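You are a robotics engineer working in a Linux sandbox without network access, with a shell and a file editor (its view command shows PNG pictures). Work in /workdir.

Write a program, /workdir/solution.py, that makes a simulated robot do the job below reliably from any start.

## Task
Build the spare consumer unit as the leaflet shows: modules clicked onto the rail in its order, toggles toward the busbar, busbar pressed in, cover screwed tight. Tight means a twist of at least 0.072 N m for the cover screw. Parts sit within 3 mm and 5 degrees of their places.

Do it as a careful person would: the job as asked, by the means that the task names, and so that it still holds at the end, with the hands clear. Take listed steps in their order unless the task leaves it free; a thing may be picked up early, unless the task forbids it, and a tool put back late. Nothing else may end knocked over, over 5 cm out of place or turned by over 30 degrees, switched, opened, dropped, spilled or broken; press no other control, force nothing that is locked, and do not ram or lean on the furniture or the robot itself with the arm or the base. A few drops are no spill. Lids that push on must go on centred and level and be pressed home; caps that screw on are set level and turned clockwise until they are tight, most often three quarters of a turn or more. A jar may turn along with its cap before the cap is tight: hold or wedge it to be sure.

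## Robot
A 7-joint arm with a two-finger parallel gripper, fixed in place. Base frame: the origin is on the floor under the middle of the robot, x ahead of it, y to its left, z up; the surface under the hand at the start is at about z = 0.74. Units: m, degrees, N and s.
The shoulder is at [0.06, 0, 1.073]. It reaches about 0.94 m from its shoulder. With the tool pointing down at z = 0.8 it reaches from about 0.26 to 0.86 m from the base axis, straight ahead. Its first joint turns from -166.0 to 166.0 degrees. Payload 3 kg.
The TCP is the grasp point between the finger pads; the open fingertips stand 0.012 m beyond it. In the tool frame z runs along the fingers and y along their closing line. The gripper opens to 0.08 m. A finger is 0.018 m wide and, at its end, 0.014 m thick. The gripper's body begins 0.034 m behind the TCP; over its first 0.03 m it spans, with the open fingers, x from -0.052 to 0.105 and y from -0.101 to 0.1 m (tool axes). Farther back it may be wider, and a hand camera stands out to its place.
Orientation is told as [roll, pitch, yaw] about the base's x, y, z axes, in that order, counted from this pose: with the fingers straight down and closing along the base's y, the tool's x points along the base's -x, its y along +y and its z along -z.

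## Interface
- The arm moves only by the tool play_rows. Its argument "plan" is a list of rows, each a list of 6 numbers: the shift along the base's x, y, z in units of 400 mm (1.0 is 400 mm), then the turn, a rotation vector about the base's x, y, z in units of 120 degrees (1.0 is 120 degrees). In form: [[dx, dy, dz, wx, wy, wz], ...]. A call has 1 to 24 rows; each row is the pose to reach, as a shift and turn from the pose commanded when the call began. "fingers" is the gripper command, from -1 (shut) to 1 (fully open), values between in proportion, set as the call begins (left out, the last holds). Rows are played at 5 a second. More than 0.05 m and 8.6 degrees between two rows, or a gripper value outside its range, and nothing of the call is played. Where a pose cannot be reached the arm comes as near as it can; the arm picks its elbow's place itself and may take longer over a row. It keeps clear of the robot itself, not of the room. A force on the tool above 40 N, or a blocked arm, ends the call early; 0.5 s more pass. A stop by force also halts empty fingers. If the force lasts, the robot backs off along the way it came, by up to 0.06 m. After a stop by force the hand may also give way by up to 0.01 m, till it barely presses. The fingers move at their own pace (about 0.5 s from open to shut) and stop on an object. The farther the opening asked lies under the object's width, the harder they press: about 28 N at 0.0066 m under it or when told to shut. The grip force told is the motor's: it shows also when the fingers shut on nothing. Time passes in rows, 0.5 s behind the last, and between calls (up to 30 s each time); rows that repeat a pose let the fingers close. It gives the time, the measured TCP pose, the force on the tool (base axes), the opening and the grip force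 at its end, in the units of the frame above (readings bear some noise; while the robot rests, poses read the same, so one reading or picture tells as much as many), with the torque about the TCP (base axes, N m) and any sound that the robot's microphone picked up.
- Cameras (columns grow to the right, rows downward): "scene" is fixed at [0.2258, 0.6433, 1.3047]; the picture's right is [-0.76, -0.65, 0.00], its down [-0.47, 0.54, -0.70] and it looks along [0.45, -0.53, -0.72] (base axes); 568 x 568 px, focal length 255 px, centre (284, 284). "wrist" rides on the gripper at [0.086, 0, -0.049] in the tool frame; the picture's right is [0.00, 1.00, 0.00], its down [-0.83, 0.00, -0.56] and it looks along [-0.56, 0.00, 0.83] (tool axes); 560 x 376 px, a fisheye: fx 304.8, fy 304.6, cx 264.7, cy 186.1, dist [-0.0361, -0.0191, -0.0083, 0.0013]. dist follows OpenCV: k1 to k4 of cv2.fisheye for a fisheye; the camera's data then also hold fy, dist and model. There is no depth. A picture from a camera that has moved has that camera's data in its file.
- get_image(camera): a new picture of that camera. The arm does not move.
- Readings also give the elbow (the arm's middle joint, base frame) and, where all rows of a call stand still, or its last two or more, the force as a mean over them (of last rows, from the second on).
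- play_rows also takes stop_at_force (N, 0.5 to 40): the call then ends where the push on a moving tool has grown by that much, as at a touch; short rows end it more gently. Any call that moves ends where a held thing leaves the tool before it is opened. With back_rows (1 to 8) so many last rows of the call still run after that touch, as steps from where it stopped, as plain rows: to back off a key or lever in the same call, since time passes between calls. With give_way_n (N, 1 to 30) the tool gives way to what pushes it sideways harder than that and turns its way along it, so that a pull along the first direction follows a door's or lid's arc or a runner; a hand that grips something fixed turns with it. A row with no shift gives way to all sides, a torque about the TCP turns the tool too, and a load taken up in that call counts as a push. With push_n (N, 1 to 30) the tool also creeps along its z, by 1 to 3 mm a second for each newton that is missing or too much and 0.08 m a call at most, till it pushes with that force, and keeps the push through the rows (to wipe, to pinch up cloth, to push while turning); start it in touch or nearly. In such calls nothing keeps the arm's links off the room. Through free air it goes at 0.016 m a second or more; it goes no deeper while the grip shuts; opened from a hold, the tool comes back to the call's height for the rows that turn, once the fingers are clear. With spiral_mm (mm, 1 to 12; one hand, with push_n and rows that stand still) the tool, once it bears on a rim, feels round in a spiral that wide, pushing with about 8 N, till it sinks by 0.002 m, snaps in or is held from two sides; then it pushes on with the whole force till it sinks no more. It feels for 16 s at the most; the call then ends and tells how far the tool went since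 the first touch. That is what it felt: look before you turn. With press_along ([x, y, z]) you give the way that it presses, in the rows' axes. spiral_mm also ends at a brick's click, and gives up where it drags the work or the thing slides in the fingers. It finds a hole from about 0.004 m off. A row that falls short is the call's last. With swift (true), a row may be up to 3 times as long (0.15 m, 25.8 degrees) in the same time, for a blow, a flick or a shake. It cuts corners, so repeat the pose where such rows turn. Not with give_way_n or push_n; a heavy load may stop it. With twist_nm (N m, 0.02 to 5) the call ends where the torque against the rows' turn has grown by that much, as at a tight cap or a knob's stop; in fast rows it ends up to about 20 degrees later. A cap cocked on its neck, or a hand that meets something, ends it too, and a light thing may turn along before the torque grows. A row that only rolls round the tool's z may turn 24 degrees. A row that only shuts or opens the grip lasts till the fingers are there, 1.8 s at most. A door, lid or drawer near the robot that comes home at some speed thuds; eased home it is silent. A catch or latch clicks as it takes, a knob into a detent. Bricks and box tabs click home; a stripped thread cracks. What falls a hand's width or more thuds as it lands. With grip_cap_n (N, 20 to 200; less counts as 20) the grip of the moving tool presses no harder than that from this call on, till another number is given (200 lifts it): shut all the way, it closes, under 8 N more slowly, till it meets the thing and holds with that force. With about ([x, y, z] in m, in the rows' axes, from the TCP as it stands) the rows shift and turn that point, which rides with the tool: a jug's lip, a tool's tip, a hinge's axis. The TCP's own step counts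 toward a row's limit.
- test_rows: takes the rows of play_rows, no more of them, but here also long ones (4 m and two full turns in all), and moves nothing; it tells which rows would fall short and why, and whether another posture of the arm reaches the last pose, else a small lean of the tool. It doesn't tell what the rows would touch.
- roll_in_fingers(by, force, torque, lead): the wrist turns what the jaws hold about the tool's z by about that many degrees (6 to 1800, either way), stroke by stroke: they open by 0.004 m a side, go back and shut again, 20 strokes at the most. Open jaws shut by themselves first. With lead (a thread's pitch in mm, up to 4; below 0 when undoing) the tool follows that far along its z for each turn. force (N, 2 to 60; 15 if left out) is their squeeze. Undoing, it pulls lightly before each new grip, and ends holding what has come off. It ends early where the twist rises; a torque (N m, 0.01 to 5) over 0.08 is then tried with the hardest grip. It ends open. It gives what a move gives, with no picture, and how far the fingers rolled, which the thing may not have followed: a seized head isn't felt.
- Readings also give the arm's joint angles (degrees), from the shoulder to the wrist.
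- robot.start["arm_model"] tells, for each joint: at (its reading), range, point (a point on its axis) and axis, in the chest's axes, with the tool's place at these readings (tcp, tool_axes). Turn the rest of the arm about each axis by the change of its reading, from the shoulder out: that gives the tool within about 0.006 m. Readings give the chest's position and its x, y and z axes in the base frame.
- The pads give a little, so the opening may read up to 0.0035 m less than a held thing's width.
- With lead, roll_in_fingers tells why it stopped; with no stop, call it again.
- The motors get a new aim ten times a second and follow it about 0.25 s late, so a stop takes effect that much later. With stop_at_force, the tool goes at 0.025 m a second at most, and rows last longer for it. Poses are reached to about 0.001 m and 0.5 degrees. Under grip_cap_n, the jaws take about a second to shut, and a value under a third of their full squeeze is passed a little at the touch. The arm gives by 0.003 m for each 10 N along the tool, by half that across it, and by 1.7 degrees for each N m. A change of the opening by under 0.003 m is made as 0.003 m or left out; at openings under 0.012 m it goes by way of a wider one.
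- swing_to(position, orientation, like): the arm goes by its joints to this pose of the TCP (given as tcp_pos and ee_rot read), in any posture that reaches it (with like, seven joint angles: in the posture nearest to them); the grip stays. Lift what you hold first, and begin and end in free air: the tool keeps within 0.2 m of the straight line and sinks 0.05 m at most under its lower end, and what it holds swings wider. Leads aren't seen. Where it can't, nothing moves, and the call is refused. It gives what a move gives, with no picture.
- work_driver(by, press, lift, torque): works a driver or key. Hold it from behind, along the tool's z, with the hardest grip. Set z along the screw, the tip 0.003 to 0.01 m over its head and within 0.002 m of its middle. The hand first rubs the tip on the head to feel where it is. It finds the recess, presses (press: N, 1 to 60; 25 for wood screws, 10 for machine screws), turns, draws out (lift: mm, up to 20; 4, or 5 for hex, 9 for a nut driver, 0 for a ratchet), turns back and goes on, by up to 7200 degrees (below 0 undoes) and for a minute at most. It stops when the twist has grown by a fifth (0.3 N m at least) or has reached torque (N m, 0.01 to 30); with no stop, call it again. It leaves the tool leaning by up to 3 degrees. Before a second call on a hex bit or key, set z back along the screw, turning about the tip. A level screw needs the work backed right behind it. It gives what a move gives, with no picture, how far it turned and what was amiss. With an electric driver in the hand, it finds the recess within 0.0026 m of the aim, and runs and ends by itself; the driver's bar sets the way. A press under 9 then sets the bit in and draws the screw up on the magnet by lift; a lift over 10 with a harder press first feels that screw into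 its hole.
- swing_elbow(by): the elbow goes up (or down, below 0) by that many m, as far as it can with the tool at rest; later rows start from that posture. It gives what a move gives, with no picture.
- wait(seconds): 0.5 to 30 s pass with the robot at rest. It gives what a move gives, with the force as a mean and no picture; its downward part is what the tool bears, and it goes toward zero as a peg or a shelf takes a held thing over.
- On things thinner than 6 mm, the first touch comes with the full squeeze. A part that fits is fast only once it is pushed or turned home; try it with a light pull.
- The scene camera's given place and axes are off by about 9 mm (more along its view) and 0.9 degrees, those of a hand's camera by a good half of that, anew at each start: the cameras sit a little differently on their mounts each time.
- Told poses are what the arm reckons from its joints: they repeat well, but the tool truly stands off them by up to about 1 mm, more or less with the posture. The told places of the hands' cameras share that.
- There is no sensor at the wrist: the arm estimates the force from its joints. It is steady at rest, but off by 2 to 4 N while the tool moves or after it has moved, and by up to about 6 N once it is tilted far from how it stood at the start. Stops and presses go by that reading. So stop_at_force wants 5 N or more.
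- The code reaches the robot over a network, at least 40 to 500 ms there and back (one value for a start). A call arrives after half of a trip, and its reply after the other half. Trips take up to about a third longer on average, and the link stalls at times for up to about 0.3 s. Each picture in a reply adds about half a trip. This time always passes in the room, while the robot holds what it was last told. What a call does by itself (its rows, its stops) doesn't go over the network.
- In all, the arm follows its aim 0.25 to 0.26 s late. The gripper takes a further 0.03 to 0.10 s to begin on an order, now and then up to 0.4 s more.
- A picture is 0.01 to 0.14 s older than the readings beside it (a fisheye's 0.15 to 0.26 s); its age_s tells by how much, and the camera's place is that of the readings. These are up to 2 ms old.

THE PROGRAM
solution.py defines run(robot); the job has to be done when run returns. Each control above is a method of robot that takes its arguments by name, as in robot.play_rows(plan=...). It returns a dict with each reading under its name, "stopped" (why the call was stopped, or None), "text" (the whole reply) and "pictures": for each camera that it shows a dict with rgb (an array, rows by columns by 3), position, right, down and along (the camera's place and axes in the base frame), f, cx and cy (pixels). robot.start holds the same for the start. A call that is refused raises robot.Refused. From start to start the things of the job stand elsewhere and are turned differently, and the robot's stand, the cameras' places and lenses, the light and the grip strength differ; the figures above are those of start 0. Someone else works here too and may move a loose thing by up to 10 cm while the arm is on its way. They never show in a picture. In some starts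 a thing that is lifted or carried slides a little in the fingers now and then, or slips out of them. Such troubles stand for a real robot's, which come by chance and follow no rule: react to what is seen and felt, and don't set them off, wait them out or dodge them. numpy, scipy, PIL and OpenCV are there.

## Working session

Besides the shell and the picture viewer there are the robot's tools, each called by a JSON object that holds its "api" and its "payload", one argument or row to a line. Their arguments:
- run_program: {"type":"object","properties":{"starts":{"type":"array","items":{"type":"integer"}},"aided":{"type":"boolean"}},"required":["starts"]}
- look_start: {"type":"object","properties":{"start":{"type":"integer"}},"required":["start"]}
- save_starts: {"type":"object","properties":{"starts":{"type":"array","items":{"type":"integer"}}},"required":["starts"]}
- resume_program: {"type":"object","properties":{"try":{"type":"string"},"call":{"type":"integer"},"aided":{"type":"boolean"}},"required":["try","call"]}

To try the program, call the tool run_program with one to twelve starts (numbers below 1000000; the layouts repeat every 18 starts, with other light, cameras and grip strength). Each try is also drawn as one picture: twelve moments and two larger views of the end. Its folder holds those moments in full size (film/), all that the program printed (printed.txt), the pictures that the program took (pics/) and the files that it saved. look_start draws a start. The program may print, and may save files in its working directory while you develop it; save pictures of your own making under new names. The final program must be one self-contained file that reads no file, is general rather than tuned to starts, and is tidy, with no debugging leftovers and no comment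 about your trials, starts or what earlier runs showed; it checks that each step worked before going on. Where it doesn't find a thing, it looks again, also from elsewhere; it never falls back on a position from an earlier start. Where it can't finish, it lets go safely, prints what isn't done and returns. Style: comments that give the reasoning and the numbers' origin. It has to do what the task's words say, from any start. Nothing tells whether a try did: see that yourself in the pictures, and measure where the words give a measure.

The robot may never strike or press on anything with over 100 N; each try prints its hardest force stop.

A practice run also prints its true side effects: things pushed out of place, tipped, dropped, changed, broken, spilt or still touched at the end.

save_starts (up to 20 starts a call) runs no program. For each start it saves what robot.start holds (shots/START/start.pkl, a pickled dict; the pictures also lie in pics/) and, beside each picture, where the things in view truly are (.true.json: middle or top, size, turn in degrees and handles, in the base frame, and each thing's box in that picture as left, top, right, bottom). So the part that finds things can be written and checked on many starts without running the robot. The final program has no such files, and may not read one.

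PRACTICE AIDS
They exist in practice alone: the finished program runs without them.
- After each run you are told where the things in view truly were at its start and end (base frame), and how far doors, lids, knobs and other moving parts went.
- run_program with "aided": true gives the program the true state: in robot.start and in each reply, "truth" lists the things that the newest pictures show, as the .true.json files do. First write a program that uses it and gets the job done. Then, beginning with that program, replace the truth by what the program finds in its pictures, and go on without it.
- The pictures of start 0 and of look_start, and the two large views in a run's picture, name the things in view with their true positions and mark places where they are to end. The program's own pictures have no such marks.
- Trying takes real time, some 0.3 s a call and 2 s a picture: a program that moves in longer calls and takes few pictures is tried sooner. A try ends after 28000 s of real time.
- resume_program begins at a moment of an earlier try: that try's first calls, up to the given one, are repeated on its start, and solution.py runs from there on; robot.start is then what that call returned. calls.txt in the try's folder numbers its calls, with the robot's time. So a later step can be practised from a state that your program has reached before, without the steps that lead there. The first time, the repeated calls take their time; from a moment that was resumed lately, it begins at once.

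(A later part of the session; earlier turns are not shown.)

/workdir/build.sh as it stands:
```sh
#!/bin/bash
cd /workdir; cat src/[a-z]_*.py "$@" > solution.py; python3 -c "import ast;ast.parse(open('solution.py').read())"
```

```bash
cd /workdir && cat src/i_job.py src/j_run.py
```

```text
# ---------------------------------------------------------------------------- the job

TRIES = 8


class Job:
    """The leaflet's steps."""

    def __init__(self, hand):
        self.hand, self.bench, self.arm = hand, hand.bench, hand.arm
        self.driver, self.miscount = Screwdriver(hand), 0

    def tool(self, x=0.0, y=0.0, z=0.0):
        """The tool's pose that holds the part so many mm off its place."""
        return self.hand.tool_for(self.bench.base.pose @ pose(np.array([x, y, z]) * MM) @ self.bench.held.place)

    def height(self):
        """How many mm over its place the held part is."""
        return (self.arm.pose[2, 3] - self.tool()[2, 3]) / MM

    def hover(self, *offset):
        """Carries the part over its place, and looks how it sits and where the unit is."""
        self.bench.travel(self.tool(*offset))
        self.bench.align(self.hand.inspect())

    def leave(self):
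        """Lets go of a part that is in its place."""
        part = self.bench.held
        self.hand.let_go(self.bench.base.pose @ part.place)
        part.mounted = True

    def attempt(self, step, *arguments):
        """Tries a step until it has worked; after trouble the hand is freed and looks anew."""
        for count in range(1, TRIES + 1):
            try:
                if count > 1:
                    self.recover()
                return step(*arguments)
            except Trouble:
                if count == TRIES:
                    raise

    def recover(self):
        """Ends with empty fingers, well above the bench."""
        hand, arm = self.hand, self.arm
        if self.driver.in_use and hand.holds():
            arm.aim = arm.pose
            self.driver.withdraw(0.025)
            self.driver.put_back()
        self.driver.in_use = False
        hand.free()

    def rescue(self, screw, coming):
        """A screw that lies where the coming parts would keep the hand out is moved first."""
        hand, bench = self.hand, self.bench

        def cost(things):
            planner = Planner(self.arm.joints, screw, things, bench.frame)
            regular = planner.costs(screw.spun(screw.pose)).min()
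            pinch = regular > 4 and planner.pinch()
            return min(regular, pinch.cost) if pinch else regular

        if screw.pose is None:
            try:
                bench.search(screw, bench.at())
            except Lost:  # it may come to light once more parts are gone
                return
        for _ in range(3):
            fixed = [thing for thing in bench.things() if not isinstance(thing, Part) or thing.mounted]
            later = cost(fixed + [part.placed(bench.base.pose @ part.place) for part in coming])
            if later < 4 or later < cost(bench.things(screw)):
                return
            hand.fetch(screw, park=True)

    def clear_base(self, but=None):
        """Takes whatever lies loose in or on the base out of it."""
        for part in self.bench.loose:
            if part is not but and part.pose is not None and not part.mounted and self.bench.in_base(part):
                self.hand.fetch(part, park=True)

    def mount_next(self):
        """The first of the leaflet's steps up to the cover that isn't done."""
        bench = self.bench
        part = next(part for part in bench.stack if not part.mounted)
        self.clear_base(but=part)
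        if not all(earlier.mounted for earlier in bench.stack[:bench.stack.index(part)]):
            return
        if part is bench.cover:
            for screw in bench.screws:
                self.rescue(screw, [part])
            # The cover in the hand will hide the base.
            bench.align(bench.look(bench.base.middle, 0.25, bench.heading + 45, 75))
        if self.hand.fetch(part):
            {bench.busbar: self.mount_busbar, bench.cover: self.mount_cover}.get(part, self.mount_module)(part)

    def mount_module(self, module):
        hand, bench, arm = self.hand, self.bench, self.arm
        # Brushing a neighbour pops it off the rail. So where there is room the module comes down
        # 3 mm beside it, closes up just above the rail's end stops, and tries from the far side inward.
        later = bench.modules[bench.modules.index(module) + 1:]
        beside, first = (3, 0.4) if not later else (0, 0) if later[0].mounted else (3, 1)
        self.hover(0, beside, 80)
        arm.move(self.tool(0, beside, 78))
        if hand.feel(self.tool(0, beside, 14), step=0.005):
            raise Trouble(f"the {module.name} met something on its way to the rail")
        for x, y in ((0, 0), (0, -0.6), (-1, 0), (1, 0), (0, -1.2), (0, 0.8), (-1, -0.8), (1, -0.8), (-2, 0), (2, 0)):
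            arm.settle(self.tool(x + 0.5, first + y, 13))
            hand.feel(self.tool(x + 0.5, first + y, -3), step=0.002)
            if self.height() < 3.5 and hand.press(30):
                return self.leave()
        raise Trouble(f"the {module.name} doesn't click onto the rail")

    def check_catches(self):
        """Counts by ear whether all that has clicked still holds. A module that has popped off
        is pressed on again; one that has left its place counts as loose again."""
        bench = self.bench

        def mounted():
            return [part for part in (*bench.modules, bench.busbar) if part.mounted]

        def missing():
            return len(mounted()) - self.arm.catches - self.miscount

        if missing() > 0:
            bench.cover.mounted = False
            self.clear_base()
        if missing() > 0 and not bench.busbar.mounted:
            views = [bench.look(bench.base.middle, 0.24, bench.heading + yaw, 62) for yaw in (-30, 40)]
            bench.align(views[-1])
            for module in mounted():
                trial = module.placed(module.pose)
                merit = fit([trial], views, bench.things(module), (6, 4, 3, 2, 1.5))
                metres, degrees = gap(trial.pose, module.pose)
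                if metres > 3.5 * MM or degrees > 5 or merit * colour_match(trial, views, bench.things(module)) < 0.15:
                    module.pose, module.mounted = trial.pose, False
        for module in reversed(bench.modules):
            if module.mounted and missing() > 0:
                # Clear of the toggle; the shut fingers are 18 mm wide along the rail.
                self.hand.poke(carry(module.pose, (0.009, 0, 0.068)), bench.heading + 90, 24)
        if bench.busbar.mounted and missing() > 0:
            self.press_busbar()
        self.miscount += missing()

    def press_busbar(self):
        self.hand.poke(carry(self.bench.busbar.pose, BUSBAR.high * Z), self.bench.heading, 35)

    def mount_busbar(self, busbar):
        hand, arm = self.hand, self.arm
        self.hover(0, 0, 42)
        if hand.feel(self.tool(0, 0, 13), step=0.004):
            raise Trouble("the busbar met something on its way to the modules")
        # The prongs have 0.7 mm to spare in the modules' slot, and are 8.8 mm long.
        for x in (0, -0.8, 0.8, -1.6, 1.6, -2.4, 2.4, -3.2, 3.2):
            arm.settle(self.tool(x, 0, 12))
            hand.feel(self.tool(x, 0, -2), step=0.002)
            if self.height() < 6:
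                break
        else:
            raise Trouble("the busbar's prongs don't find their slot")
        snaps = arm.heard["snap"]
        self.leave()
        self.press_busbar()
        if arm.heard["snap"] == snaps:
            busbar.mounted = False
            raise Trouble("the busbar doesn't snap in")

    def mount_cover(self, cover):
        hand, bench, arm = self.hand, self.bench, self.arm
        bench.travel(self.tool(0, 0, 58))
        hand.inspect()
        arm.move(self.tool(0, 0, 56))
        hand.feel(self.tool(0, 0, 10), step=0.004)
        for x, y in spots(2, 2, 0.7):
            arm.settle(self.tool(x, y, max(9, self.height() + 2)))
            hand.feel(self.tool(x, y, -4), step=0.002)
            if self.height() < 3:
                hand.press(15)
                return self.leave()
        raise Trouble(f"the {cover.name} doesn't go on")

    def peck(self, about, reach, lift):
        """Pecks with the held screw round a spot (mm off its place) till it sinks in; gives where.
        Held by a corner of the fingers, it would be turned aside if it were dragged."""
        hand, arm, level = self.hand, self.arm, self.height()
        # The pads centre it, so it is the less sure along them.
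        along = bearing(np.cross(self.tool()[:3, 1] @ self.bench.base.pose[:3, :3], Z))
        for spot in spots(*reach):
            x, y = about + carry(turn(Z, along), (*spot, 0))[:2]
            over, down = (self.tool(x, y, level + z) for z in (lift, -1.6))
            arm.play([shift(z=over[2, 3] - arm.aim[2, 3]) @ arm.aim] * 2 + [over] * 3 + [down] * 2)
            hand.check_hold()
            if self.height() < level - 0.8:
                hand.feel(self.tool(x, y, -4), step=0.002)
                if self.height() < level - 2:
                    return np.array([x, y])
        raise Trouble("the screw doesn't find its hole")

    def insert(self, screw):
        """The cover's hole leaves a screw 0.5 mm, and the post's under it less."""
        hand, arm = self.hand, self.arm
        hand.fetch(screw)
        self.hover(0, 0, 50)
        arm.move(self.tool(7, 0, 13), step=0.02)
        hand.feel(self.tool(7, 0, 0), step=0.002)
        level = self.height()  # with its tip on the cover: 5 as planned
        if not 2.5 < level < 9:
            raise Trouble("the screw doesn't sit in the fingers as planned")
        spot = self.peck(np.zeros(2), (3.6, 1.5, 0.7), 2.5)
        if self.height() > level - 4.7:  # it stands on the post's rim, 3 mm down
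            self.peck(spot, (2.1, 1.1, 0.5), 1.5)
        hand.rise(0.5 * MM)
        self.leave()

    def set_screw(self, screw):
        """Stands a screw in its hole, and looks that it does. It drops until its thread meets
        the post's, with the head's top 8.5 mm over the cover; tight, that is 4 mm."""
        bench = self.bench
        if not screw.mounted:
            self.insert(screw)
        hole = carry(bench.base.pose, (0, screw.place[1, 3], PLATE))
        merit, where, _ = bench.examine(hole + 0.005 * Z)
        where, height = where if merit > screw.least_merit else None, np.inf
        # The pictures tell a screw that has fallen over, but its height only to 6 mm.
        if where is None or abs(where[2, 2]) > 0.9 and np.linalg.norm((where[:3, 3] - hole)[:2]) < 4 * MM:
            height = 0.0085 + self.hand.touch(hole + 0.0085 * Z, bench.heading + 90)
            self.hand.rise(0.04)
        screw.mounted = bool(0.0025 < height < 0.0115)
        screw.pose = pose(hole + np.clip(height, 0.004, 0.0085) * Z) if screw.mounted else where
        if not screw.mounted:
            raise Trouble("the screw doesn't stand in its hole")

    def tighten(self, screw):
        if not self.driver.in_use:
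            if self.bench.driver.home is not None:  # a go that failed may have upset the screw
                self.attempt(self.set_screw, screw)
            self.driver.take()
        self.driver.tighten(screw)

    def return_driver(self):
        """Puts the driver back, and looks that it lies where it lay."""
        for _ in range(3):
            if self.driver.in_use:
                self.driver.put_back()
            self.bench.locate(self.bench.driver)
            if self.driver.is_home():
                return
            self.driver.take()
        raise Trouble("the screwdriver doesn't stay in its place")

    def build(self):
        bench = self.bench
        self.attempt(bench.get_to_know)
        for screw in bench.screws:
            self.attempt(self.rescue, screw, bench.modules)
        for _ in range(4 * len(bench.stack)):
            if not all(part.mounted for part in bench.stack):
                self.attempt(self.mount_next)
                self.attempt(self.check_catches)
        if not bench.cover.mounted:
            raise Trouble("the parts don't stay in the unit")
        for step, screw in itertools.product((self.set_screw, self.tighten), bench.screws):
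            self.attempt(step, screw)
        self.attempt(self.return_driver)

    def give_up(self):
        """Lets go in the usual way if that works, and else on whatever is under the hand."""
        for way in (self.recover, self.hand.free, self.hand.set_down_here):
                return way()
            self.arm.aim = self.arm.pose

    def undone(self):
        bench = self.bench
        return [f"{part.name} not mounted" for part in bench.stack + bench.screws if not part.mounted] \
            + [f"{screw.name} not tight" for screw in bench.screws if screw.mounted and not screw.tight] \
            + ["screwdriver not put back"] * (bench.driver.home is not None and not self.driver.is_home())


def run(robot):
    job = Job(Hand(Bench(Arm(robot))))
    try:
        job.build()
    except Exception as error:  # whatever it was, the hand must not be left holding a part
        print(f"Gave up: {error}.")
        job.give_up()
    undone = job.undone()
    print("Not done: " + ", ".join(undone) + "." if undone else "The unit is built and both screws are tight.")
```

```bash
cd /workdir && ./build.sh dev/hooks.py && wc -l solution.py
```

```text
2842 solution.py
```

{"api": "run_program", "payload": {
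  "starts": [19,25,30,32,34,62,39]
}}

```text
start 19: the program ran to its end; ended at 1455 s after 1091 calls; force stops 0; side effects: none; picture: runs/040_start19/film.png
truly, at the start (base frame, m): front cover middle [0.563, 0.368, 0.778], turned -45.0 degrees; main switch middle [0.179, 0.759, 0.79], turned -45.0 degrees; safety switch middle [0.13, 0.808, 0.79], turned -45.0 degrees; forty amp breaker middle [0.062, 0.692, 0.79], turned -45.0 degrees; thirty-two amp breaker middle [0.229, 0.709, 0.79], turned -45.0 degrees; sixteen amp breaker middle [-0.001, 0.755, 0.79], turned -45.0 degrees; sixteen amp breaker middle [0.133, 0.621, 0.79], turned -45.0 degrees; six amp breaker middle [0.098, 0.656, 0.79], turned -45.0 degrees; six amp breaker middle [0.087, 0.851, 0.79], turned -45.0 degrees; blank module middle [0.239, 0.807, 0.761], turned 48.0 degrees; busbar middle [0.315, 0.393, 0.756], turned 17.0 degrees; cover screw middle [0.17, 0.557, 0.756], turned -129.0 degrees; consumer unit board middle [0.317, 0.529, 0.754], turned -45.0 degrees; consumer unit base middle [0.352, 0.564, 0.787], turned -45.0 degrees
truly, at the end (base frame, m): front cover middle [0.353, 0.566, 0.814], turned -45.0 degrees; main switch middle [0.41, 0.508, 0.797], turned -45.0 degrees; safety switch middle [0.384, 0.533, 0.796], turned -45.0 degrees; forty amp breaker middle [0.365, 0.553, 0.797], turned -45.0 degrees; thirty-two amp breaker middle [0.353, 0.565, 0.797], turned -45.0 degrees; sixteen amp breaker middle [0.34, 0.578, 0.797], turned -45.0 degrees; sixteen amp breaker middle [0.327, 0.591, 0.797], turned -45.0 degrees; six amp breaker middle [0.314, 0.604, 0.797], turned -45.0 degrees; six amp breaker middle [0.302, 0.616, 0.797], turned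 -45.0 degrees; blank module middle [0.289, 0.629, 0.793], turned -45.0 degrees; cover screw middle [0.432, 0.485, 0.819], turned -127.0 degrees; cross screwdriver middle [0.482, 0.276, 0.767], turned -46.0 degrees; consumer unit board middle [0.317, 0.529, 0.754], turned -45.0 degrees; consumer unit base middle [0.353, 0.565, 0.787], turned -45.0 degrees
truly, parts that move: bench leaf turns from 0 (shut) to 90 (open) degrees: -0 at the start, -0 to -0 on the way, -0 at the end
clock 1455 cpu 94 heard {'snap': 11, 'pop': 1}
The unit is built and both screws are tight.

start 25: the program ran to its end; ended at 3058 s after 1826 calls; force stops 0; side effects: none; picture: runs/040_start25/film.png
truly, at the start (base frame, m): front cover middle [0.563, 0.368, 0.778], turned -45.0 degrees; main switch middle [0.179, 0.759, 0.79], turned -45.0 degrees; safety switch middle [0.129, 0.808, 0.79], turned -45.0 degrees; forty amp breaker middle [0.062, 0.692, 0.79], turned -45.0 degrees; thirty-two amp breaker middle [0.228, 0.709, 0.79], turned -45.0 degrees; sixteen amp breaker middle [-0.001, 0.755, 0.79], turned -45.0 degrees; sixteen amp breaker middle [0.133, 0.621, 0.79], turned -45.0 degrees; six amp breaker middle [0.098, 0.656, 0.79], turned -45.0 degrees; six amp breaker middle [0.087, 0.851, 0.79], turned -45.0 degrees; blank module middle [0.03, 0.723, 0.786], turned -45.0 degrees; busbar middle [0.321, 0.355, 0.756], turned 25.0 degrees; consumer unit board middle [0.317, 0.529, 0.754], turned -45.0 degrees
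truly, at the end (base frame, m): front cover middle [0.353, 0.564, 0.814], turned -45.0 degrees; main switch middle [0.41, 0.507, 0.796], turned -45.0 degrees; safety switch middle [0.385, 0.532, 0.796], turned -45.0 degrees; forty amp breaker middle [0.366, 0.551, 0.796], turned -45.0 degrees; thirty-two amp breaker middle [0.354, 0.564, 0.797], turned -45.0 degrees; sixteen amp breaker middle [0.328, 0.59, 0.797], turned -45.0 degrees; sixteen amp breaker middle [0.34, 0.577, 0.796], turned -45.0 degrees; six amp breaker middle [0.315, 0.602, 0.797], turned -45.0 degrees; six amp breaker middle [0.302, 0.615, 0.796], turned -45.0 degrees; blank module middle [0.289, 0.628, 0.792], turned -45.0 degrees; cover screw middle [0.433, 0.484, 0.819], turned -85.0 degrees; cross screwdriver middle [0.483, 0.276, 0.767], turned -46.0 degrees; consumer unit board middle [0.317, 0.53, 0.754], turned -45.0 degrees; consumer unit base middle [0.353, 0.564, 0.787], turned -45.0 degrees; consumer unit leaflet middle [0.556, 0.705, 0.873], turned -49.0 degrees
truly, parts that move: bench leaf turns from 0 (shut) to 90 (open) degrees: -0 at the start, -0 to -0 on the way, -0 at the end
clock 3057 cpu 99 heard {'snap': 20, 'pop': 11}
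The unit is built and both screws are tight.

start 30: the program ran to its end; ended at 716 s after 384 calls; force stops 0; side effects: none; picture: runs/040_start30/film.png
truly, at the start (base frame, m): front cover middle [0.658, -0.038, 0.778], turned -90.0 degrees; main switch middle [0.663, 0.51, 0.79], turned -90.0 degrees; safety switch middle [0.663, 0.58, 0.79], turned -90.0 degrees; forty amp breaker middle [0.533, 0.545, 0.79], turned -90.0 degrees; thirty-two amp breaker middle [0.663, 0.44, 0.79], turned -90.0 degrees; sixteen amp breaker middle [0.533, 0.635, 0.79], turned -90.0 degrees; sixteen amp breaker middle [0.533, 0.445, 0.79], turned -90.0 degrees; six amp breaker middle [0.533, 0.495, 0.79], turned -90.0 degrees; six amp breaker middle [0.663, 0.64, 0.79], turned -90.0 degrees; blank module middle [0.533, 0.59, 0.786], turned -90.0 degrees; busbar middle [0.46, 0.289, 0.756], turned -111.0 degrees; cover screw middle [0.534, 0.285, 0.755], turned 94.0 degrees; cover screw middle [0.488, -0.037, 0.755], turned 160.0 degrees; consumer unit board middle [0.598, 0.25, 0.754], turned -90.0 degrees; consumer unit base middle [0.648, 0.25, 0.787], turned -90.0 degrees; cross screwdriver middle [0.533, -0.045, 0.767], turned -90.0 degrees
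truly, at the end (base frame, m): front cover middle [0.658, -0.038, 0.778], turned -90.0 degrees; main switch middle [0.648, 0.169, 0.797], turned -90.0 degrees; safety switch middle [0.648, 0.205, 0.797], turned -90.0 degrees; forty amp breaker middle [0.648, 0.232, 0.797], turned -90.0 degrees; thirty-two amp breaker middle [0.648, 0.25, 0.796], turned -90.0 degrees; sixteen amp breaker middle [0.533, 0.635, 0.79], turned -90.0 degrees; sixteen amp breaker middle [0.648, 0.268, 0.797], turned -90.0 degrees; six amp breaker middle [0.533, 0.495, 0.79], turned -90.0 degrees; six amp breaker middle [0.663, 0.64, 0.79], turned -90.0 degrees; blank module middle [0.533, 0.59, 0.786], turned -90.0 degrees; busbar middle [0.461, 0.289, 0.756], turned -111.0 degrees; cover screw middle [0.534, 0.285, 0.755], turned 94.0 degrees; consumer unit board middle [0.598, 0.25, 0.754], turned -90.0 degrees; consumer unit base middle [0.648, 0.25, 0.787], turned -90.0 degrees
clock 684 cpu 414 heard {'snap': 6, 'pop': 1}
Gave up: Singular matrix.
Not done: blue breaker not mounted, yellow breaker not mounted, yellow breaker not mounted, blank module not mounted, busbar not mounted, cover not mounted, cover screw not mounted, cover screw not mounted.

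start 32: the program ran to its end; ended at 1452 s after 1034 calls; force stops 2, the hardest at 40 N; side effects: none; picture: runs/040_start32/film.png
truly, at the start (base frame, m): front cover middle [0.528, 0.332, 0.778], turned -45.0 degrees; main switch middle [0.164, 0.724, 0.77], turned 8.0 degrees; safety switch middle [0.094, 0.773, 0.79], turned -45.0 degrees; forty amp breaker middle [0.027, 0.656, 0.79], turned -45.0 degrees; thirty-two amp breaker middle [0.193, 0.674, 0.79], turned -45.0 degrees; sixteen amp breaker middle [-0.037, 0.72, 0.79], turned -45.0 degrees; sixteen amp breaker middle [0.098, 0.585, 0.79], turned -45.0 degrees; six amp breaker middle [0.062, 0.621, 0.79], turned -45.0 degrees; six amp breaker middle [0.052, 0.815, 0.79], turned -45.0 degrees; blank module middle [-0.005, 0.688, 0.786], turned -45.0 degrees; busbar middle [0.145, 0.456, 0.756], turned 46.0 degrees
truly, at the end (base frame, m): front cover middle [0.318, 0.529, 0.814], turned -45.0 degrees; main switch middle [0.374, 0.472, 0.797], turned -45.0 degrees; safety switch middle [0.349, 0.498, 0.796], turned -45.0 degrees; forty amp breaker middle [0.33, 0.517, 0.797], turned -45.0 degrees; thirty-two amp breaker middle [0.317, 0.529, 0.797], turned -45.0 degrees; sixteen amp breaker middle [0.292, 0.555, 0.797], turned -45.0 degrees; sixteen amp breaker middle [0.304, 0.542, 0.797], turned -45.0 degrees; six amp breaker middle [0.279, 0.568, 0.797], turned -45.0 degrees; six amp breaker middle [0.266, 0.58, 0.797], turned -45.0 degrees; blank module middle [0.253, 0.593, 0.793], turned -45.0 degrees; cover screw middle [0.237, 0.609, 0.824], turned 82.0 degrees; cross screwdriver middle [0.323, 0.368, 0.81], turned 89.0 degrees; consumer unit board middle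 [0.282, 0.494, 0.754], turned -45.0 degrees; consumer unit base middle [0.317, 0.529, 0.787], turned -45.0 degrees; consumer unit leaflet middle [0.515, 0.672, 0.873], turned -46.0 degrees
truly, parts that move: bench leaf turns from 0 (shut) to 90 (open) degrees: -0 at the start, -0 to -0 on the way, -0 at the end
clock 1449 cpu 195 heard {'snap': 10, 'pop': 0}
Gave up: stopped in row 6: the force on the tool passed its limit at 40 N (the readings are from after the stop); the commanded pose is now the measured one.
Not done: cover screw not tight, cover screw not tight, screwdriver not put back.

start 34: the program ran to its end; ended at 1882 s after 1341 calls; force stops 0; side effects: none; picture: runs/040_start34/film.png
truly, at the start (base frame, m): front cover middle [0.537, 0.347, 0.778], turned -47.0 degrees; main switch middle [0.144, 0.723, 0.79], turned -45.0 degrees; safety switch middle [0.094, 0.773, 0.79], turned -45.0 degrees; forty amp breaker middle [0.027, 0.656, 0.79], turned -45.0 degrees; thirty-two amp breaker middle [0.193, 0.674, 0.79], turned -45.0 degrees; sixteen amp breaker middle [-0.037, 0.72, 0.79], turned -45.0 degrees; sixteen amp breaker middle [0.098, 0.585, 0.79], turned -45.0 degrees; six amp breaker middle [0.062, 0.621, 0.79], turned -45.0 degrees; six amp breaker middle [0.052, 0.815, 0.79], turned -45.0 degrees; blank module middle [0.106, 0.854, 0.786], turned 48.0 degrees; busbar middle [0.159, 0.424, 0.756], turned 106.0 degrees; consumer unit board middle [0.281, 0.494, 0.754], turned -45.0 degrees
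truly, at the end (base frame, m): front cover middle [0.317, 0.531, 0.814], turned -45.0 degrees; main switch middle [0.374, 0.473, 0.797], turned -45.0 degrees; safety switch middle [0.349, 0.498, 0.797], turned -45.0 degrees; forty amp breaker middle [0.33, 0.517, 0.797], turned -45.0 degrees; thirty-two amp breaker middle [0.317, 0.53, 0.797], turned -45.0 degrees; sixteen amp breaker middle [0.304, 0.543, 0.797], turned -45.0 degrees; sixteen amp breaker middle [0.292, 0.556, 0.797], turned -45.0 degrees; six amp breaker middle [0.279, 0.568, 0.796], turned -45.0 degrees; six amp breaker middle [0.267, 0.581, 0.796], turned -45.0 degrees; blank module middle [0.254, 0.594, 0.793], turned -45.0 degrees; cover screw middle [0.397, 0.45, 0.819], turned -180.0 degrees; cross screwdriver middle [0.451, 0.236, 0.767], turned -46.0 degrees; consumer unit board middle [0.282, 0.494, 0.754], turned -45.0 degrees; consumer unit base middle [0.317, 0.53, 0.787], turned -45.0 degrees; consumer unit leaflet middle [0.522, 0.656, 0.873], turned -42.0 degrees
truly, parts that move: bench leaf turns from 0 (shut) to 90 (open) degrees: -0 at the start, -0 to -0 on the way, -0 at the end
clock 1881 cpu 101 heard {'snap': 12, 'pop': 2}
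The unit is built and both screws are tight.

start 62: the program ran to its end; ended at 1785 s after 1316 calls; force stops 0; side effects: none; picture: runs/040_start62/film.png
truly, at the start (base frame, m): front cover middle [0.563, 0.368, 0.778], turned -45.0 degrees; main switch middle [0.164, 0.732, 0.77], turned -19.0 degrees; safety switch middle [0.15, 0.849, 0.77], turned 121.0 degrees; forty amp breaker middle [0.062, 0.692, 0.79], turned -45.0 degrees; thirty-two amp breaker middle [0.228, 0.709, 0.79], turned -45.0 degrees; sixteen amp breaker middle [-0.001, 0.755, 0.79], turned -45.0 degrees; sixteen amp breaker middle [0.133, 0.621, 0.79], turned -45.0 degrees; six amp breaker middle [0.098, 0.656, 0.79], turned -45.0 degrees; six amp breaker middle [0.087, 0.851, 0.79], turned -45.0 degrees; blank module middle [0.03, 0.723, 0.786], turned -45.0 degrees; busbar middle [0.171, 0.451, 0.753], turned 118.0 degrees; cover screw middle [0.631, 0.434, 0.743], turned -142.0 degrees; consumer unit board middle [0.317, 0.529, 0.754], turned -45.0 degrees
truly, at the end (base frame, m): front cover middle [0.352, 0.565, 0.814], turned -45.0 degrees; main switch middle [0.409, 0.508, 0.796], turned -46.0 degrees; safety switch middle [0.384, 0.533, 0.797], turned -45.0 degrees; forty amp breaker middle [0.365, 0.553, 0.797], turned -45.0 degrees; thirty-two amp breaker middle [0.352, 0.565, 0.797], turned -45.0 degrees; sixteen amp breaker middle [0.327, 0.591, 0.797], turned -45.0 degrees; sixteen amp breaker middle [0.339, 0.578, 0.797], turned -45.0 degrees; six amp breaker middle [0.314, 0.603, 0.797], turned -45.0 degrees; six amp breaker middle [0.301, 0.616, 0.797], turned -45.0 degrees; blank module middle [0.289, 0.629, 0.793], turned -45.0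 degrees; cover screw middle [0.432, 0.485, 0.819], turned -107.0 degrees; cross screwdriver middle [0.482, 0.275, 0.767], turned -46.0 degrees; consumer unit board middle [0.317, 0.529, 0.754], turned -45.0 degrees; consumer unit base middle [0.352, 0.565, 0.787], turned -45.0 degrees; consumer unit leaflet middle [0.539, 0.705, 0.873], turned -39.0 degrees
clock 1785 cpu 166 heard {'snap': 11, 'pop': 1}
The unit is built and both screws are tight.

start 39: the program ran to its end; ended at 2571 s after 1644 calls; force stops 0; side effects: none; picture: runs/040_start39/film.png
truly, at the start (base frame, m): front cover middle [0.674, -0.136, 0.778], turned 167.0 degrees; main switch middle [0.687, 0.458, 0.77], turned -6.0 degrees; safety switch middle [0.613, 0.53, 0.79], turned -90.0 degrees; forty amp breaker middle [0.483, 0.495, 0.79], turned -90.0 degrees; thirty-two amp breaker middle [0.613, 0.39, 0.79], turned -90.0 degrees; sixteen amp breaker middle [0.483, 0.585, 0.79], turned -90.0 degrees; sixteen amp breaker middle [0.483, 0.395, 0.79], turned -90.0 degrees; six amp breaker middle [0.483, 0.445, 0.79], turned -90.0 degrees; six amp breaker middle [0.613, 0.59, 0.79], turned -90.0 degrees; blank module middle [0.407, 0.516, 0.761], turned 144.0 degrees; busbar middle [0.435, 0.29, 0.756], turned 66.0 degrees; cover screw middle [0.435, -0.127, 0.756], turned 139.0 degrees
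truly, at the end (base frame, m): front cover middle [0.598, 0.2, 0.814], turned 90.0 degrees; main switch middle [0.598, 0.119, 0.797], turned -90.0 degrees; safety switch middle [0.598, 0.155, 0.797], turned -90.0 degrees; forty amp breaker middle [0.598, 0.182, 0.797], turned -90.0 degrees; thirty-two amp breaker middle [0.598, 0.2, 0.796], turned -90.0 degrees; sixteen amp breaker middle [0.598, 0.236, 0.797], turned -90.0 degrees; sixteen amp breaker middle [0.598, 0.218, 0.797], turned -90.0 degrees; six amp breaker middle [0.598, 0.254, 0.796], turned -90.0 degrees; six amp breaker middle [0.598, 0.272, 0.797], turned -91.0 degrees; blank module middle [0.598, 0.29, 0.793], turned -90.0 degrees; cover screw middle [0.598, 0.313, 0.819], turned -57.0 degrees; cover screw middle [0.598, 0.087, 0.82], turned 26.0 degrees; cross screwdriver middle [0.732, 0.1, 0.753], turned -88.0 degrees; consumer unit leaflet middle [0.853, 0.2, 0.873], turned -89.0 degrees; consumer unit base middle [0.598, 0.2, 0.787], turned -90.0 degrees; consumer unit board middle [0.548, 0.2, 0.754], turned -90.0 degrees
truly, parts that move: bench leaf turns from 0 (shut) to 90 (open) degrees: -0 at the start, -0 to -0 on the way, -0 at the end
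clock 2566 cpu 276 heard {'snap': 12, 'pop': 2}
Gave up: there is no way to take the screwdriver.
Not done: cover screw not tight, screwdriver not put back.
```

```bash
cd /workdir && cat lg && tail -40 runs/040_start30/log.txt | cut -c1-220
```

```text
#!/bin/bash
# lg RUN from to [exclude-regex]
grep -v -E "${4:-sighting|  measure}" /workdir/runs/$1/log.txt | sed 's/np.float64//g; s/ up\[-\?0.0, 0.99, 0.16\]//g; s/ up\[-\?0.0, -\?0.0, 1.0\]//g; s/cover screw/screw/; s/ (the readings are from after the stop); the commanded pose is now the measured one//' | awk -F'[[s]' -v a=$2 -v b=$3 '$2>=a && $2<=b' | cut -c1-${W:-170}
    self.attempt(self.mount_next)
    ~~~~~~~~~~~~^^^^^^^^^^^^^^^^^
  File "solution.py", line 2466, in attempt
    return step(*arguments)
  File "solution.py", line 2750, in g
    try: r = f(*a, **k)
             ~^^^^^^^^^
  File "solution.py", line 2521, in mount_next
    if self.hand.fetch(part):
       ~~~~~~~~~~~~~~~^^^^^^
  File "solution.py", line 2062, in fetch
    views = views or bench.locate(mover)
                     ~~~~~~~~~~~~^^^^^^^
  File "solution.py", line 1986, in locate
    self.search(missed, missed.middle)
    ~~~~~~~~~~~^^^^^^^^^^^^^^^^^^^^^^^
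  File "solution.py", line 1960, in search
    self.seek(views, area, spot)
    ~~~~~~~~~^^^^^^^^^^^^^^^^^^^
  File "solution.py", line 1917, in seek
    merit, where = find(part, plan, self.things())
                   ~~~~^^^^^^^^^^^^^^^^^^^^^^^^^^^
  File "solution.py", line 2750, in g
    try: r = f(*a, **k)
             ~^^^^^^^^^
  File "solution.py", line 988, in find
    fits += [found for guess in guesses[:3] for found in rolled_fits(guess, plan.views, others, plan.frame)]
                                                         ~~~~~~~~~~~^^^^^^^^^^^^^^^^^^^^^^^^^^^^^^^^^^^^^^^
  File "solution.py", line 970, in rolled_fits
    soak(trial, best_views(trial, views, others, 5), others)
    ~~~~^^^^^^^^^^^^^^^^^^^^^^^^^^^^^^^^^^^^^^^^^^^^^^^^^^^^
  File "solution.py", line 920, in soak
    step = np.linalg.solve(weighted @ slope + 0.05 * np.eye(6), -weighted @ miss)
    r = gufunc(a, b, signature=signature)
    raise LinAlgError("Singular matrix")
numpy.linalg.LinAlgError: Singular matrix

[716s v82] freed
```

```bash
cd /workdir && tail -60 runs/040_start32/log.txt | cut -c1-260
```

```text
[1421s v154]     posture [-85.0, -60.0, 140.0, 62.0, 31.0, 96.0, -10.0]
[1421s v155]   screw 1 0.9 (0.2,112.7,78.3) up[-0.0, 0.0, 1.0] yaw0.0
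[1423s v155]     ! out of reach, approached as far as the arm can: row 1 F [4.4 1.2 0.2] w 0.0279 q [-93.4, -54.7, 157.1, 62.5, 18.4, 92.9, -4.0]
[1426s v155]     posture [-69.0, -36.0, 141.0, 104.0, 21.0, 51.0, -80.0]
[1426s v156]   screw 2 0.85 (0.9,112.8,70.7) up[-0.0, 0.0, 1.0] yaw0.0
[1430s v156]     ! out of reach, approached as far as the arm can: row 1 F [ 1.8  0.1 -1. ] w 0.0 q [-86.8, -30.1, 161.3, 105.0, 4.9, 48.7, -70.3]
[1432s v156]     posture [-86.0, -33.0, 158.0, 108.0, 17.0, 43.0, -72.0]
[1436s v156]   feel True (-1.5,113.1,92.6) y90 p0 F [ 1.5 -1.1  0.3]
[1436s v156]   touch -0.2
[1437s v156] DONE set_screw cover screw catches 10
[1439s v156]     ! out of reach, approached as far as the arm can: row 1 F [ 1.2 -1.5 -0.6] w 0.0 q [-89.5, -29.2, 162.1, 108.4, 12.0, 43.9, -68.9]
[1443s v156]     posture [-68.0, -22.0, 122.0, 125.0, 22.0, 62.0, -11.0]
[1443s v157] move screwdriver (-70.5,-88.9,11.8) up[-0.0, 1.0, 0.05] yaw108.6 (-153.0,-116.2,14.4) y15 p0 -> (-20.0,-300.0,13.8) up[-0.0, 1.0, 0.05] yaw33.6 (-67.7,-227.3,16.4) y-60 p0 w22 cost 9.5 
[1448s v157]     ! out of reach, approached as far as the arm can: row 1 F [ 3.2 -0.6  0. ] w 0.0279 q [-73.3, -19.3, 128.5, 125.0, 18.5, 60.6, -8.5]
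[1449s v157]     ! stopped in row 6: the force on the tool passed its limit at 40 N (the readings are from after the stop); the commanded pose is now the measured one F [-1.47 -3.88 46.13] w 0.0279 q [-74.1, -14.0, 135.0, 150.4, 26.9, 23.1, -23.0]
[1449s v157] move TROUBLE stopped in row 6: the force on the tool passed its limit at 40 N (the readings are from after the stop); the commanded pose is now the measured one
[1449s v157] travel TROUBLE stopped in row 6: the force on the tool passed its limit at 40 N (the readings are from after the stop); the commanded pose is now the measured one
[1449s v157] take TROUBLE stopped in row 6: the force on the tool passed its limit at 40 N (the readings are from after the stop); the commanded pose is now the measured one
[1449s v157] take TROUBLE stopped in row 6: the force on the tool passed its limit at 40 N (the readings are from after the stop); the commanded pose is now the measured one
[1449s v157] Traceback (most recent call last):
  File "solution.py", line 2828, in _b
    try: _build(j)
         ~~~~~~^^^
  File "solution.py", line 2690, in build
    self.attempt(step, screw)
    ~~~~~~~~~~~~^^^^^^^^^^^^^
  File "solution.py", line 2466, in attempt
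    return step(*arguments)
  File "solution.py", line 2664, in tighten
    self.driver.take()
    ~~~~~~~~~~~~~~~~^^
  File "solution.py", line 2750, in g
    try: r = f(*a, **k)
             ~^^^^^^^^^
  File "solution.py", line 2301, in take
    hand.fetch(self.part)
    ~~~~~~~~~~^^^^^^^^^^^
  File "solution.py", line 2070, in fetch
    elif self.take(move, views):
         ~~~~~~~~~^^^^^^^^^^^^^
  File "solution.py", line 2750, in g
    try: r = f(*a, **k)
             ~^^^^^^^^^
  File "solution.py", line 2086, in take
    bench.travel(shift(z=0.05) @ part.pose @ grip.tool)
    ~~~~~~~~~~~~^^^^^^^^^^^^^^^^^^^^^^^^^^^^^^^^^^^^^^^
  File "solution.py", line 2750, in g
    try: r = f(*a, **k)
             ~^^^^^^^^^
  File "solution.py", line 1731, in travel
    return arm.move(*route, step=0.03 if self.held else 0.045)
           ~~~~~~~~^^^^^^^^^^^^^^^^^^^^^^^^^^^^^^^^^^^^^^^^^^^
  File "solution.py", line 2750, in g
    try: r = f(*a, **k)
             ~^^^^^^^^^
  File "solution.py", line 474, in move
    raise Trouble(stopped or f"the arm fell {metres / MM:.0f} mm and {degrees:.0f} degrees short")
<run_path>.Trouble: stopped in row 6: the force on the tool passed its limit at 40 N (the readings are from after the stop); the commanded pose is now the measured one

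[1452s v157] freed
```

```bash
cd /workdir && cat src/h_driver.py
```

```text
# ---------------------------------------------------------------------------- the screwdriver

LEAD = 0.8 * MM    # of the M5 thread
STROKE = 270       # degrees: the most of the cross's quarter turns that the last joint has room for
RECESS = 2.8 * MM  # how far the tip sinks into a screw's head


def find_tip(view, guess):
    """The driver's tip in the tool's frame, at the guess's length: where a dark rod with a
    round end stands out from the white cover. Gives (merit, tip); a true one has over 0.2."""
    angles = np.radians(np.r_[np.arange(-90, 91, 15), [-90, 90] * 4])
    outward = np.stack([np.cos(angles), np.sin(angles), 0 * angles], 1) * MM
    back = np.r_[[4.5] * 13, np.repeat((8, 12, 16, 20), 2)][:, None] * MM * Z
    tips = guess + grid(0.012, 0.0003)
    inside, outside = (np.log(view.sample(view.rgb, view.project(carry(view.tool, tips[:, None] - back + r * outward)))
                              .mean(-1) + 4) for r in (1.8, 3.8))
    merit = (outside - inside).mean(1)
    return merit.max(), tips[merit.argmax()]


class Screwdriver:
    """Takes the driver, stands it in line with the tool and works it stroke by stroke."""

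    def __init__(self, hand):
        self.hand, self.bench, self.arm = hand, hand.bench, hand.arm
        self.part, self.in_use = self.bench.driver, False

    @property
    def tip(self):
        """In the tool's frame."""
        return self.bench.in_hand[:3, 3]

    @property
    def level(self):
        return self.bench.base.pose[2, 3] + PLATE

    def hold(self, tip):
        """Notes where the tip is; from there the driver runs through the TCP."""
        self.bench.in_hand = pose(tip) @ turn(Y, np.degrees(np.arctan2(tip[0], tip[2]))) @ turn(X, 180)

    def pivot(self, tip, axis):
        """Swings the driver about a point for its tip until it lies along an axis. The tool
        keeps its orientation, so the round handle turns between the pads, which takes 2 N."""
        arm, start, length = self.arm, self.hand.held_pose[:3, 2], np.linalg.norm(self.tip)
        stopped = arm.play([pose(tip + length * unit(start + (axis - start) * part), arm.aim[:3, :3])
                            for part in (*np.linspace(0, 1, 21), 1, 1)])
        arm.aim = arm.pose
        self.hold(carry(inverse(arm.pose), tip))
        self.hand.check_hold()
        if stopped:
            raise Trouble("the driver doesn't swing between the fingers")

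    def take(self):
        """The driver lies flat and can't be taken from behind. So it is taken aslant, and its
        shank is then pushed upright against the end of the screws' block."""
        hand, bench, arm = self.hand, self.bench, self.arm
        hand.fetch(self.part)
        self.in_use, tool = True, hand.tool_for(bench.frame @ self.part.place)
        bench.travel(shift(z=0.04) @ tool)
        if hand.feel(tool, step=0.005):
            raise Trouble("the driver met something on its way to the block")
        arm.move(tool)
        self.pivot(bench.at(*CORNER), Z)
        arm.move(pose(0.01 * bench.frame[:3, 1] + 0.05 * Z) @ arm.aim, step=0.02)

    def put_back(self):
        """Stands the tip on its old place, or as near as there is room, and swings the handle down."""
        hand, bench, part, grip = self.hand, self.bench, self.part, self.hand.move.grip
        planner, home = Planner(self.arm.joints, part, bench.things(), bench.frame), part.placed(part.home)
        places = [nudged(home.pose, np.r_[x, y, 0, 0, 0, angle], home.middle)
                  for x, y in spots(0.03, 0.03, 0.01) for angle in (0, -0.2, 0.2)] + planner.free_places()
        places = [spun for place in places for spun in part.spun(place)]
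        away = [np.linalg.norm(carry(place, DRIVER.skin) - carry(home.pose, DRIVER.skin), axis=1).mean() for place in places]
        costs = planner.costs(places, [grip])[:, 0] + 200 * np.array(away)
        place = places[np.where(planner.relief.clearance(places, DRIVER.skin, 2) > -3 * MM, costs, np.inf).argmin()]
        tool = pose(place[:3, 3], (place @ grip.tool)[:3, :3]) @ pose(-self.tip)
        bench.travel(shift(z=0.025) @ tool)
        hand.feel(shift(z=-0.025) @ tool, step=0.003)
        tip = hand.held_pose[:3, 3]
        self.pivot(tip, unit(carry(place, np.linalg.norm(self.tip) * Z) + 0.004 * Z - tip))
        hand.feel(shift(z=-0.008) @ self.arm.aim, step=0.002)
        self.in_use = False
        hand.let_go()
        part.pose = place

    def is_home(self):
        """The task allows 5 cm and 30 degrees; this allows 4 cm and 25."""
        part, home = self.part, self.part.placed(self.part.home)
        return part.pose is not None and self.bench.held is not part \
            and np.linalg.norm(part.middle - home.middle) < 0.04 and part.pose[:3, 2] @ home.pose[:3, 2] > 0.91

    def tool(self, screw, height, x=0.0, y=0.0):
        """The tool's pose at the start of a stroke, with the tip at a height over the cover
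        and off the screw by x and y. The last joint is then half a stroke from its middle."""
        tip = carry(self.bench.base.pose, (x, screw.place[1, 3] + y, 0)) * (1, 1, 0) + (self.level + height) * Z
        roll = self.arm.joints.limits[6].mean() - STROKE / 2
        return tool_pose(tip, bearing(tip - self.arm.joints.points[0]) - roll) @ pose(-self.tip)

    def height(self):
        """How high over the cover the tip is."""
        return self.hand.held_pose[2, 3] - self.level

    def gauge(self, screw):
        """Measures on the bare cover beside a screw where the tip is: its length by touch and
        the rest in a picture, which also shows where the unit stands."""
        hand, bench, arm = self.hand, self.bench, self.arm
        spot = (-0.042, -0.008 * np.sign(screw.place[1, 3]))
        bench.travel(self.tool(screw, 0.025, *spot))
        if not hand.feel(self.tool(screw, -0.012, *spot), step=0.002):
            raise Trouble("the driver's tip doesn't meet the cover")
        self.hold(self.tip + self.height() * Z)
        arm.move(self.tool(screw, 0.008, *spot))
        view = bench.snap()
        merit, tip = find_tip(view, self.tip * Z)
        if merit < 0.15 or tip[2] > 0.19:  # beyond that, the pads leave the handle
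            raise Trouble("the driver has slid in the fingers")
        self.hold(tip)
        bench.align(view)
        hand.rise(0.012)

    def land(self, screw, x=0.0, y=0.0):
        """Sets the tip down on the screw; tells whether it is in the recess. Until their
        crosses line up it stands 1.3 mm higher than the recess's floor."""
        arm, floor = self.arm, screw.pose[2, 3] - RECESS - self.level
        over = self.tool(screw, floor + RECESS + 0.005, x, y)
        arm.move(pose((*over[:2, 3], max(over[2, 3], arm.aim[2, 3])), over[:3, :3]), over, step=0.02)
        miss = carry(over, self.tip) - carry(arm.pose, self.tip)
        touched = self.hand.feel(pose(miss - (RECESS + 0.009) * Z) @ arm.pose, step=0.002)
        return touched and abs(self.height() - floor) < 2.1 * MM

    def roll(self, angles, **options):
        """Presses on with about 6 N and turns clockwise about the tip, following the thread."""
        arm = self.arm
        start = pose((*arm.aim[:2, 3], arm.pose[2, 3] - 0.0025), arm.aim[:3, :3])
        stopped = arm.play([start @ pose(self.tip) @ turn(Z, angle) @ pose(angle / 360 * LEAD * Z - self.tip)
                            for angle in angles], **options)
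        self.hand.check_hold()
        return stopped

    def withdraw(self, height):
        """A tip that still bears on the recess's flanks sticks in it and would lift the unit,
        so it first turns back, by less than the play between them."""
        arm = self.arm
        arm.play([arm.aim @ pose(self.tip) @ turn(Z, -10) @ pose(-self.tip)])
        arm.aim = arm.pose
        arm.move(shift(z=height) @ arm.aim, step=0.003)

    def snug(self):
        """A stroke in steps, with the twist read at rest; tells whether it has risen. The task asks
        for 0.072 N m and single readings scatter by as much, so two in a row must be far above that."""
        twists = [self.arm.reply["ft_torque"][2]] * 2
        for _ in range(STROKE // 8):
            self.roll([8])
            twists.append(self.arm.reply["ft_torque"][2])
            grown = np.array(twists[-2:]) - np.median(twists[:-2])
            if grown.min() > 0.18 and grown.mean() > 0.27 or grown[-1] > 0.6:
                return True
        return False

    def tighten(self, screw):
        """Nine strokes bring the head down on the cover, where the tip is 1 mm over it."""
        hand, arm = self.hand, self.arm
        self.gauge(screw)
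        slowly = False
        for _ in range(16):
            if not self.land(screw):  # the driver may have slid in the fingers
                hand.rise(0.015)
                self.gauge(screw)
                if not any(self.land(screw, *spot * MM) for spot in spots(2.5, 2.5, 1.7)):
                    raise Trouble("the driver doesn't find the screw's recess")
            self.roll([0, 0])
            if slowly or screw.pose[2, 3] - self.level < RECESS + 2 * MM:
                slowly, screw.tight = False, self.snug() and self.height() < 2.5 * MM
            else:
                slowly = bool(self.roll(np.linspace(0, STROKE, 24), twist_nm=0.4))
            screw.pose = shift(z=self.level + self.height() + RECESS - screw.pose[2, 3]) @ screw.pose
            self.withdraw(0.008)
            if screw.tight:
                return hand.rise(0.02)
            back = arm.reply["joint angles"][6] - arm.joints.limits[6].mean() + STROKE / 2
            arm.play([arm.aim @ turn(Z, -angle) for angle in np.linspace(0, back, 16)[1:]])
        raise Trouble("the screw doesn't get tight")
```

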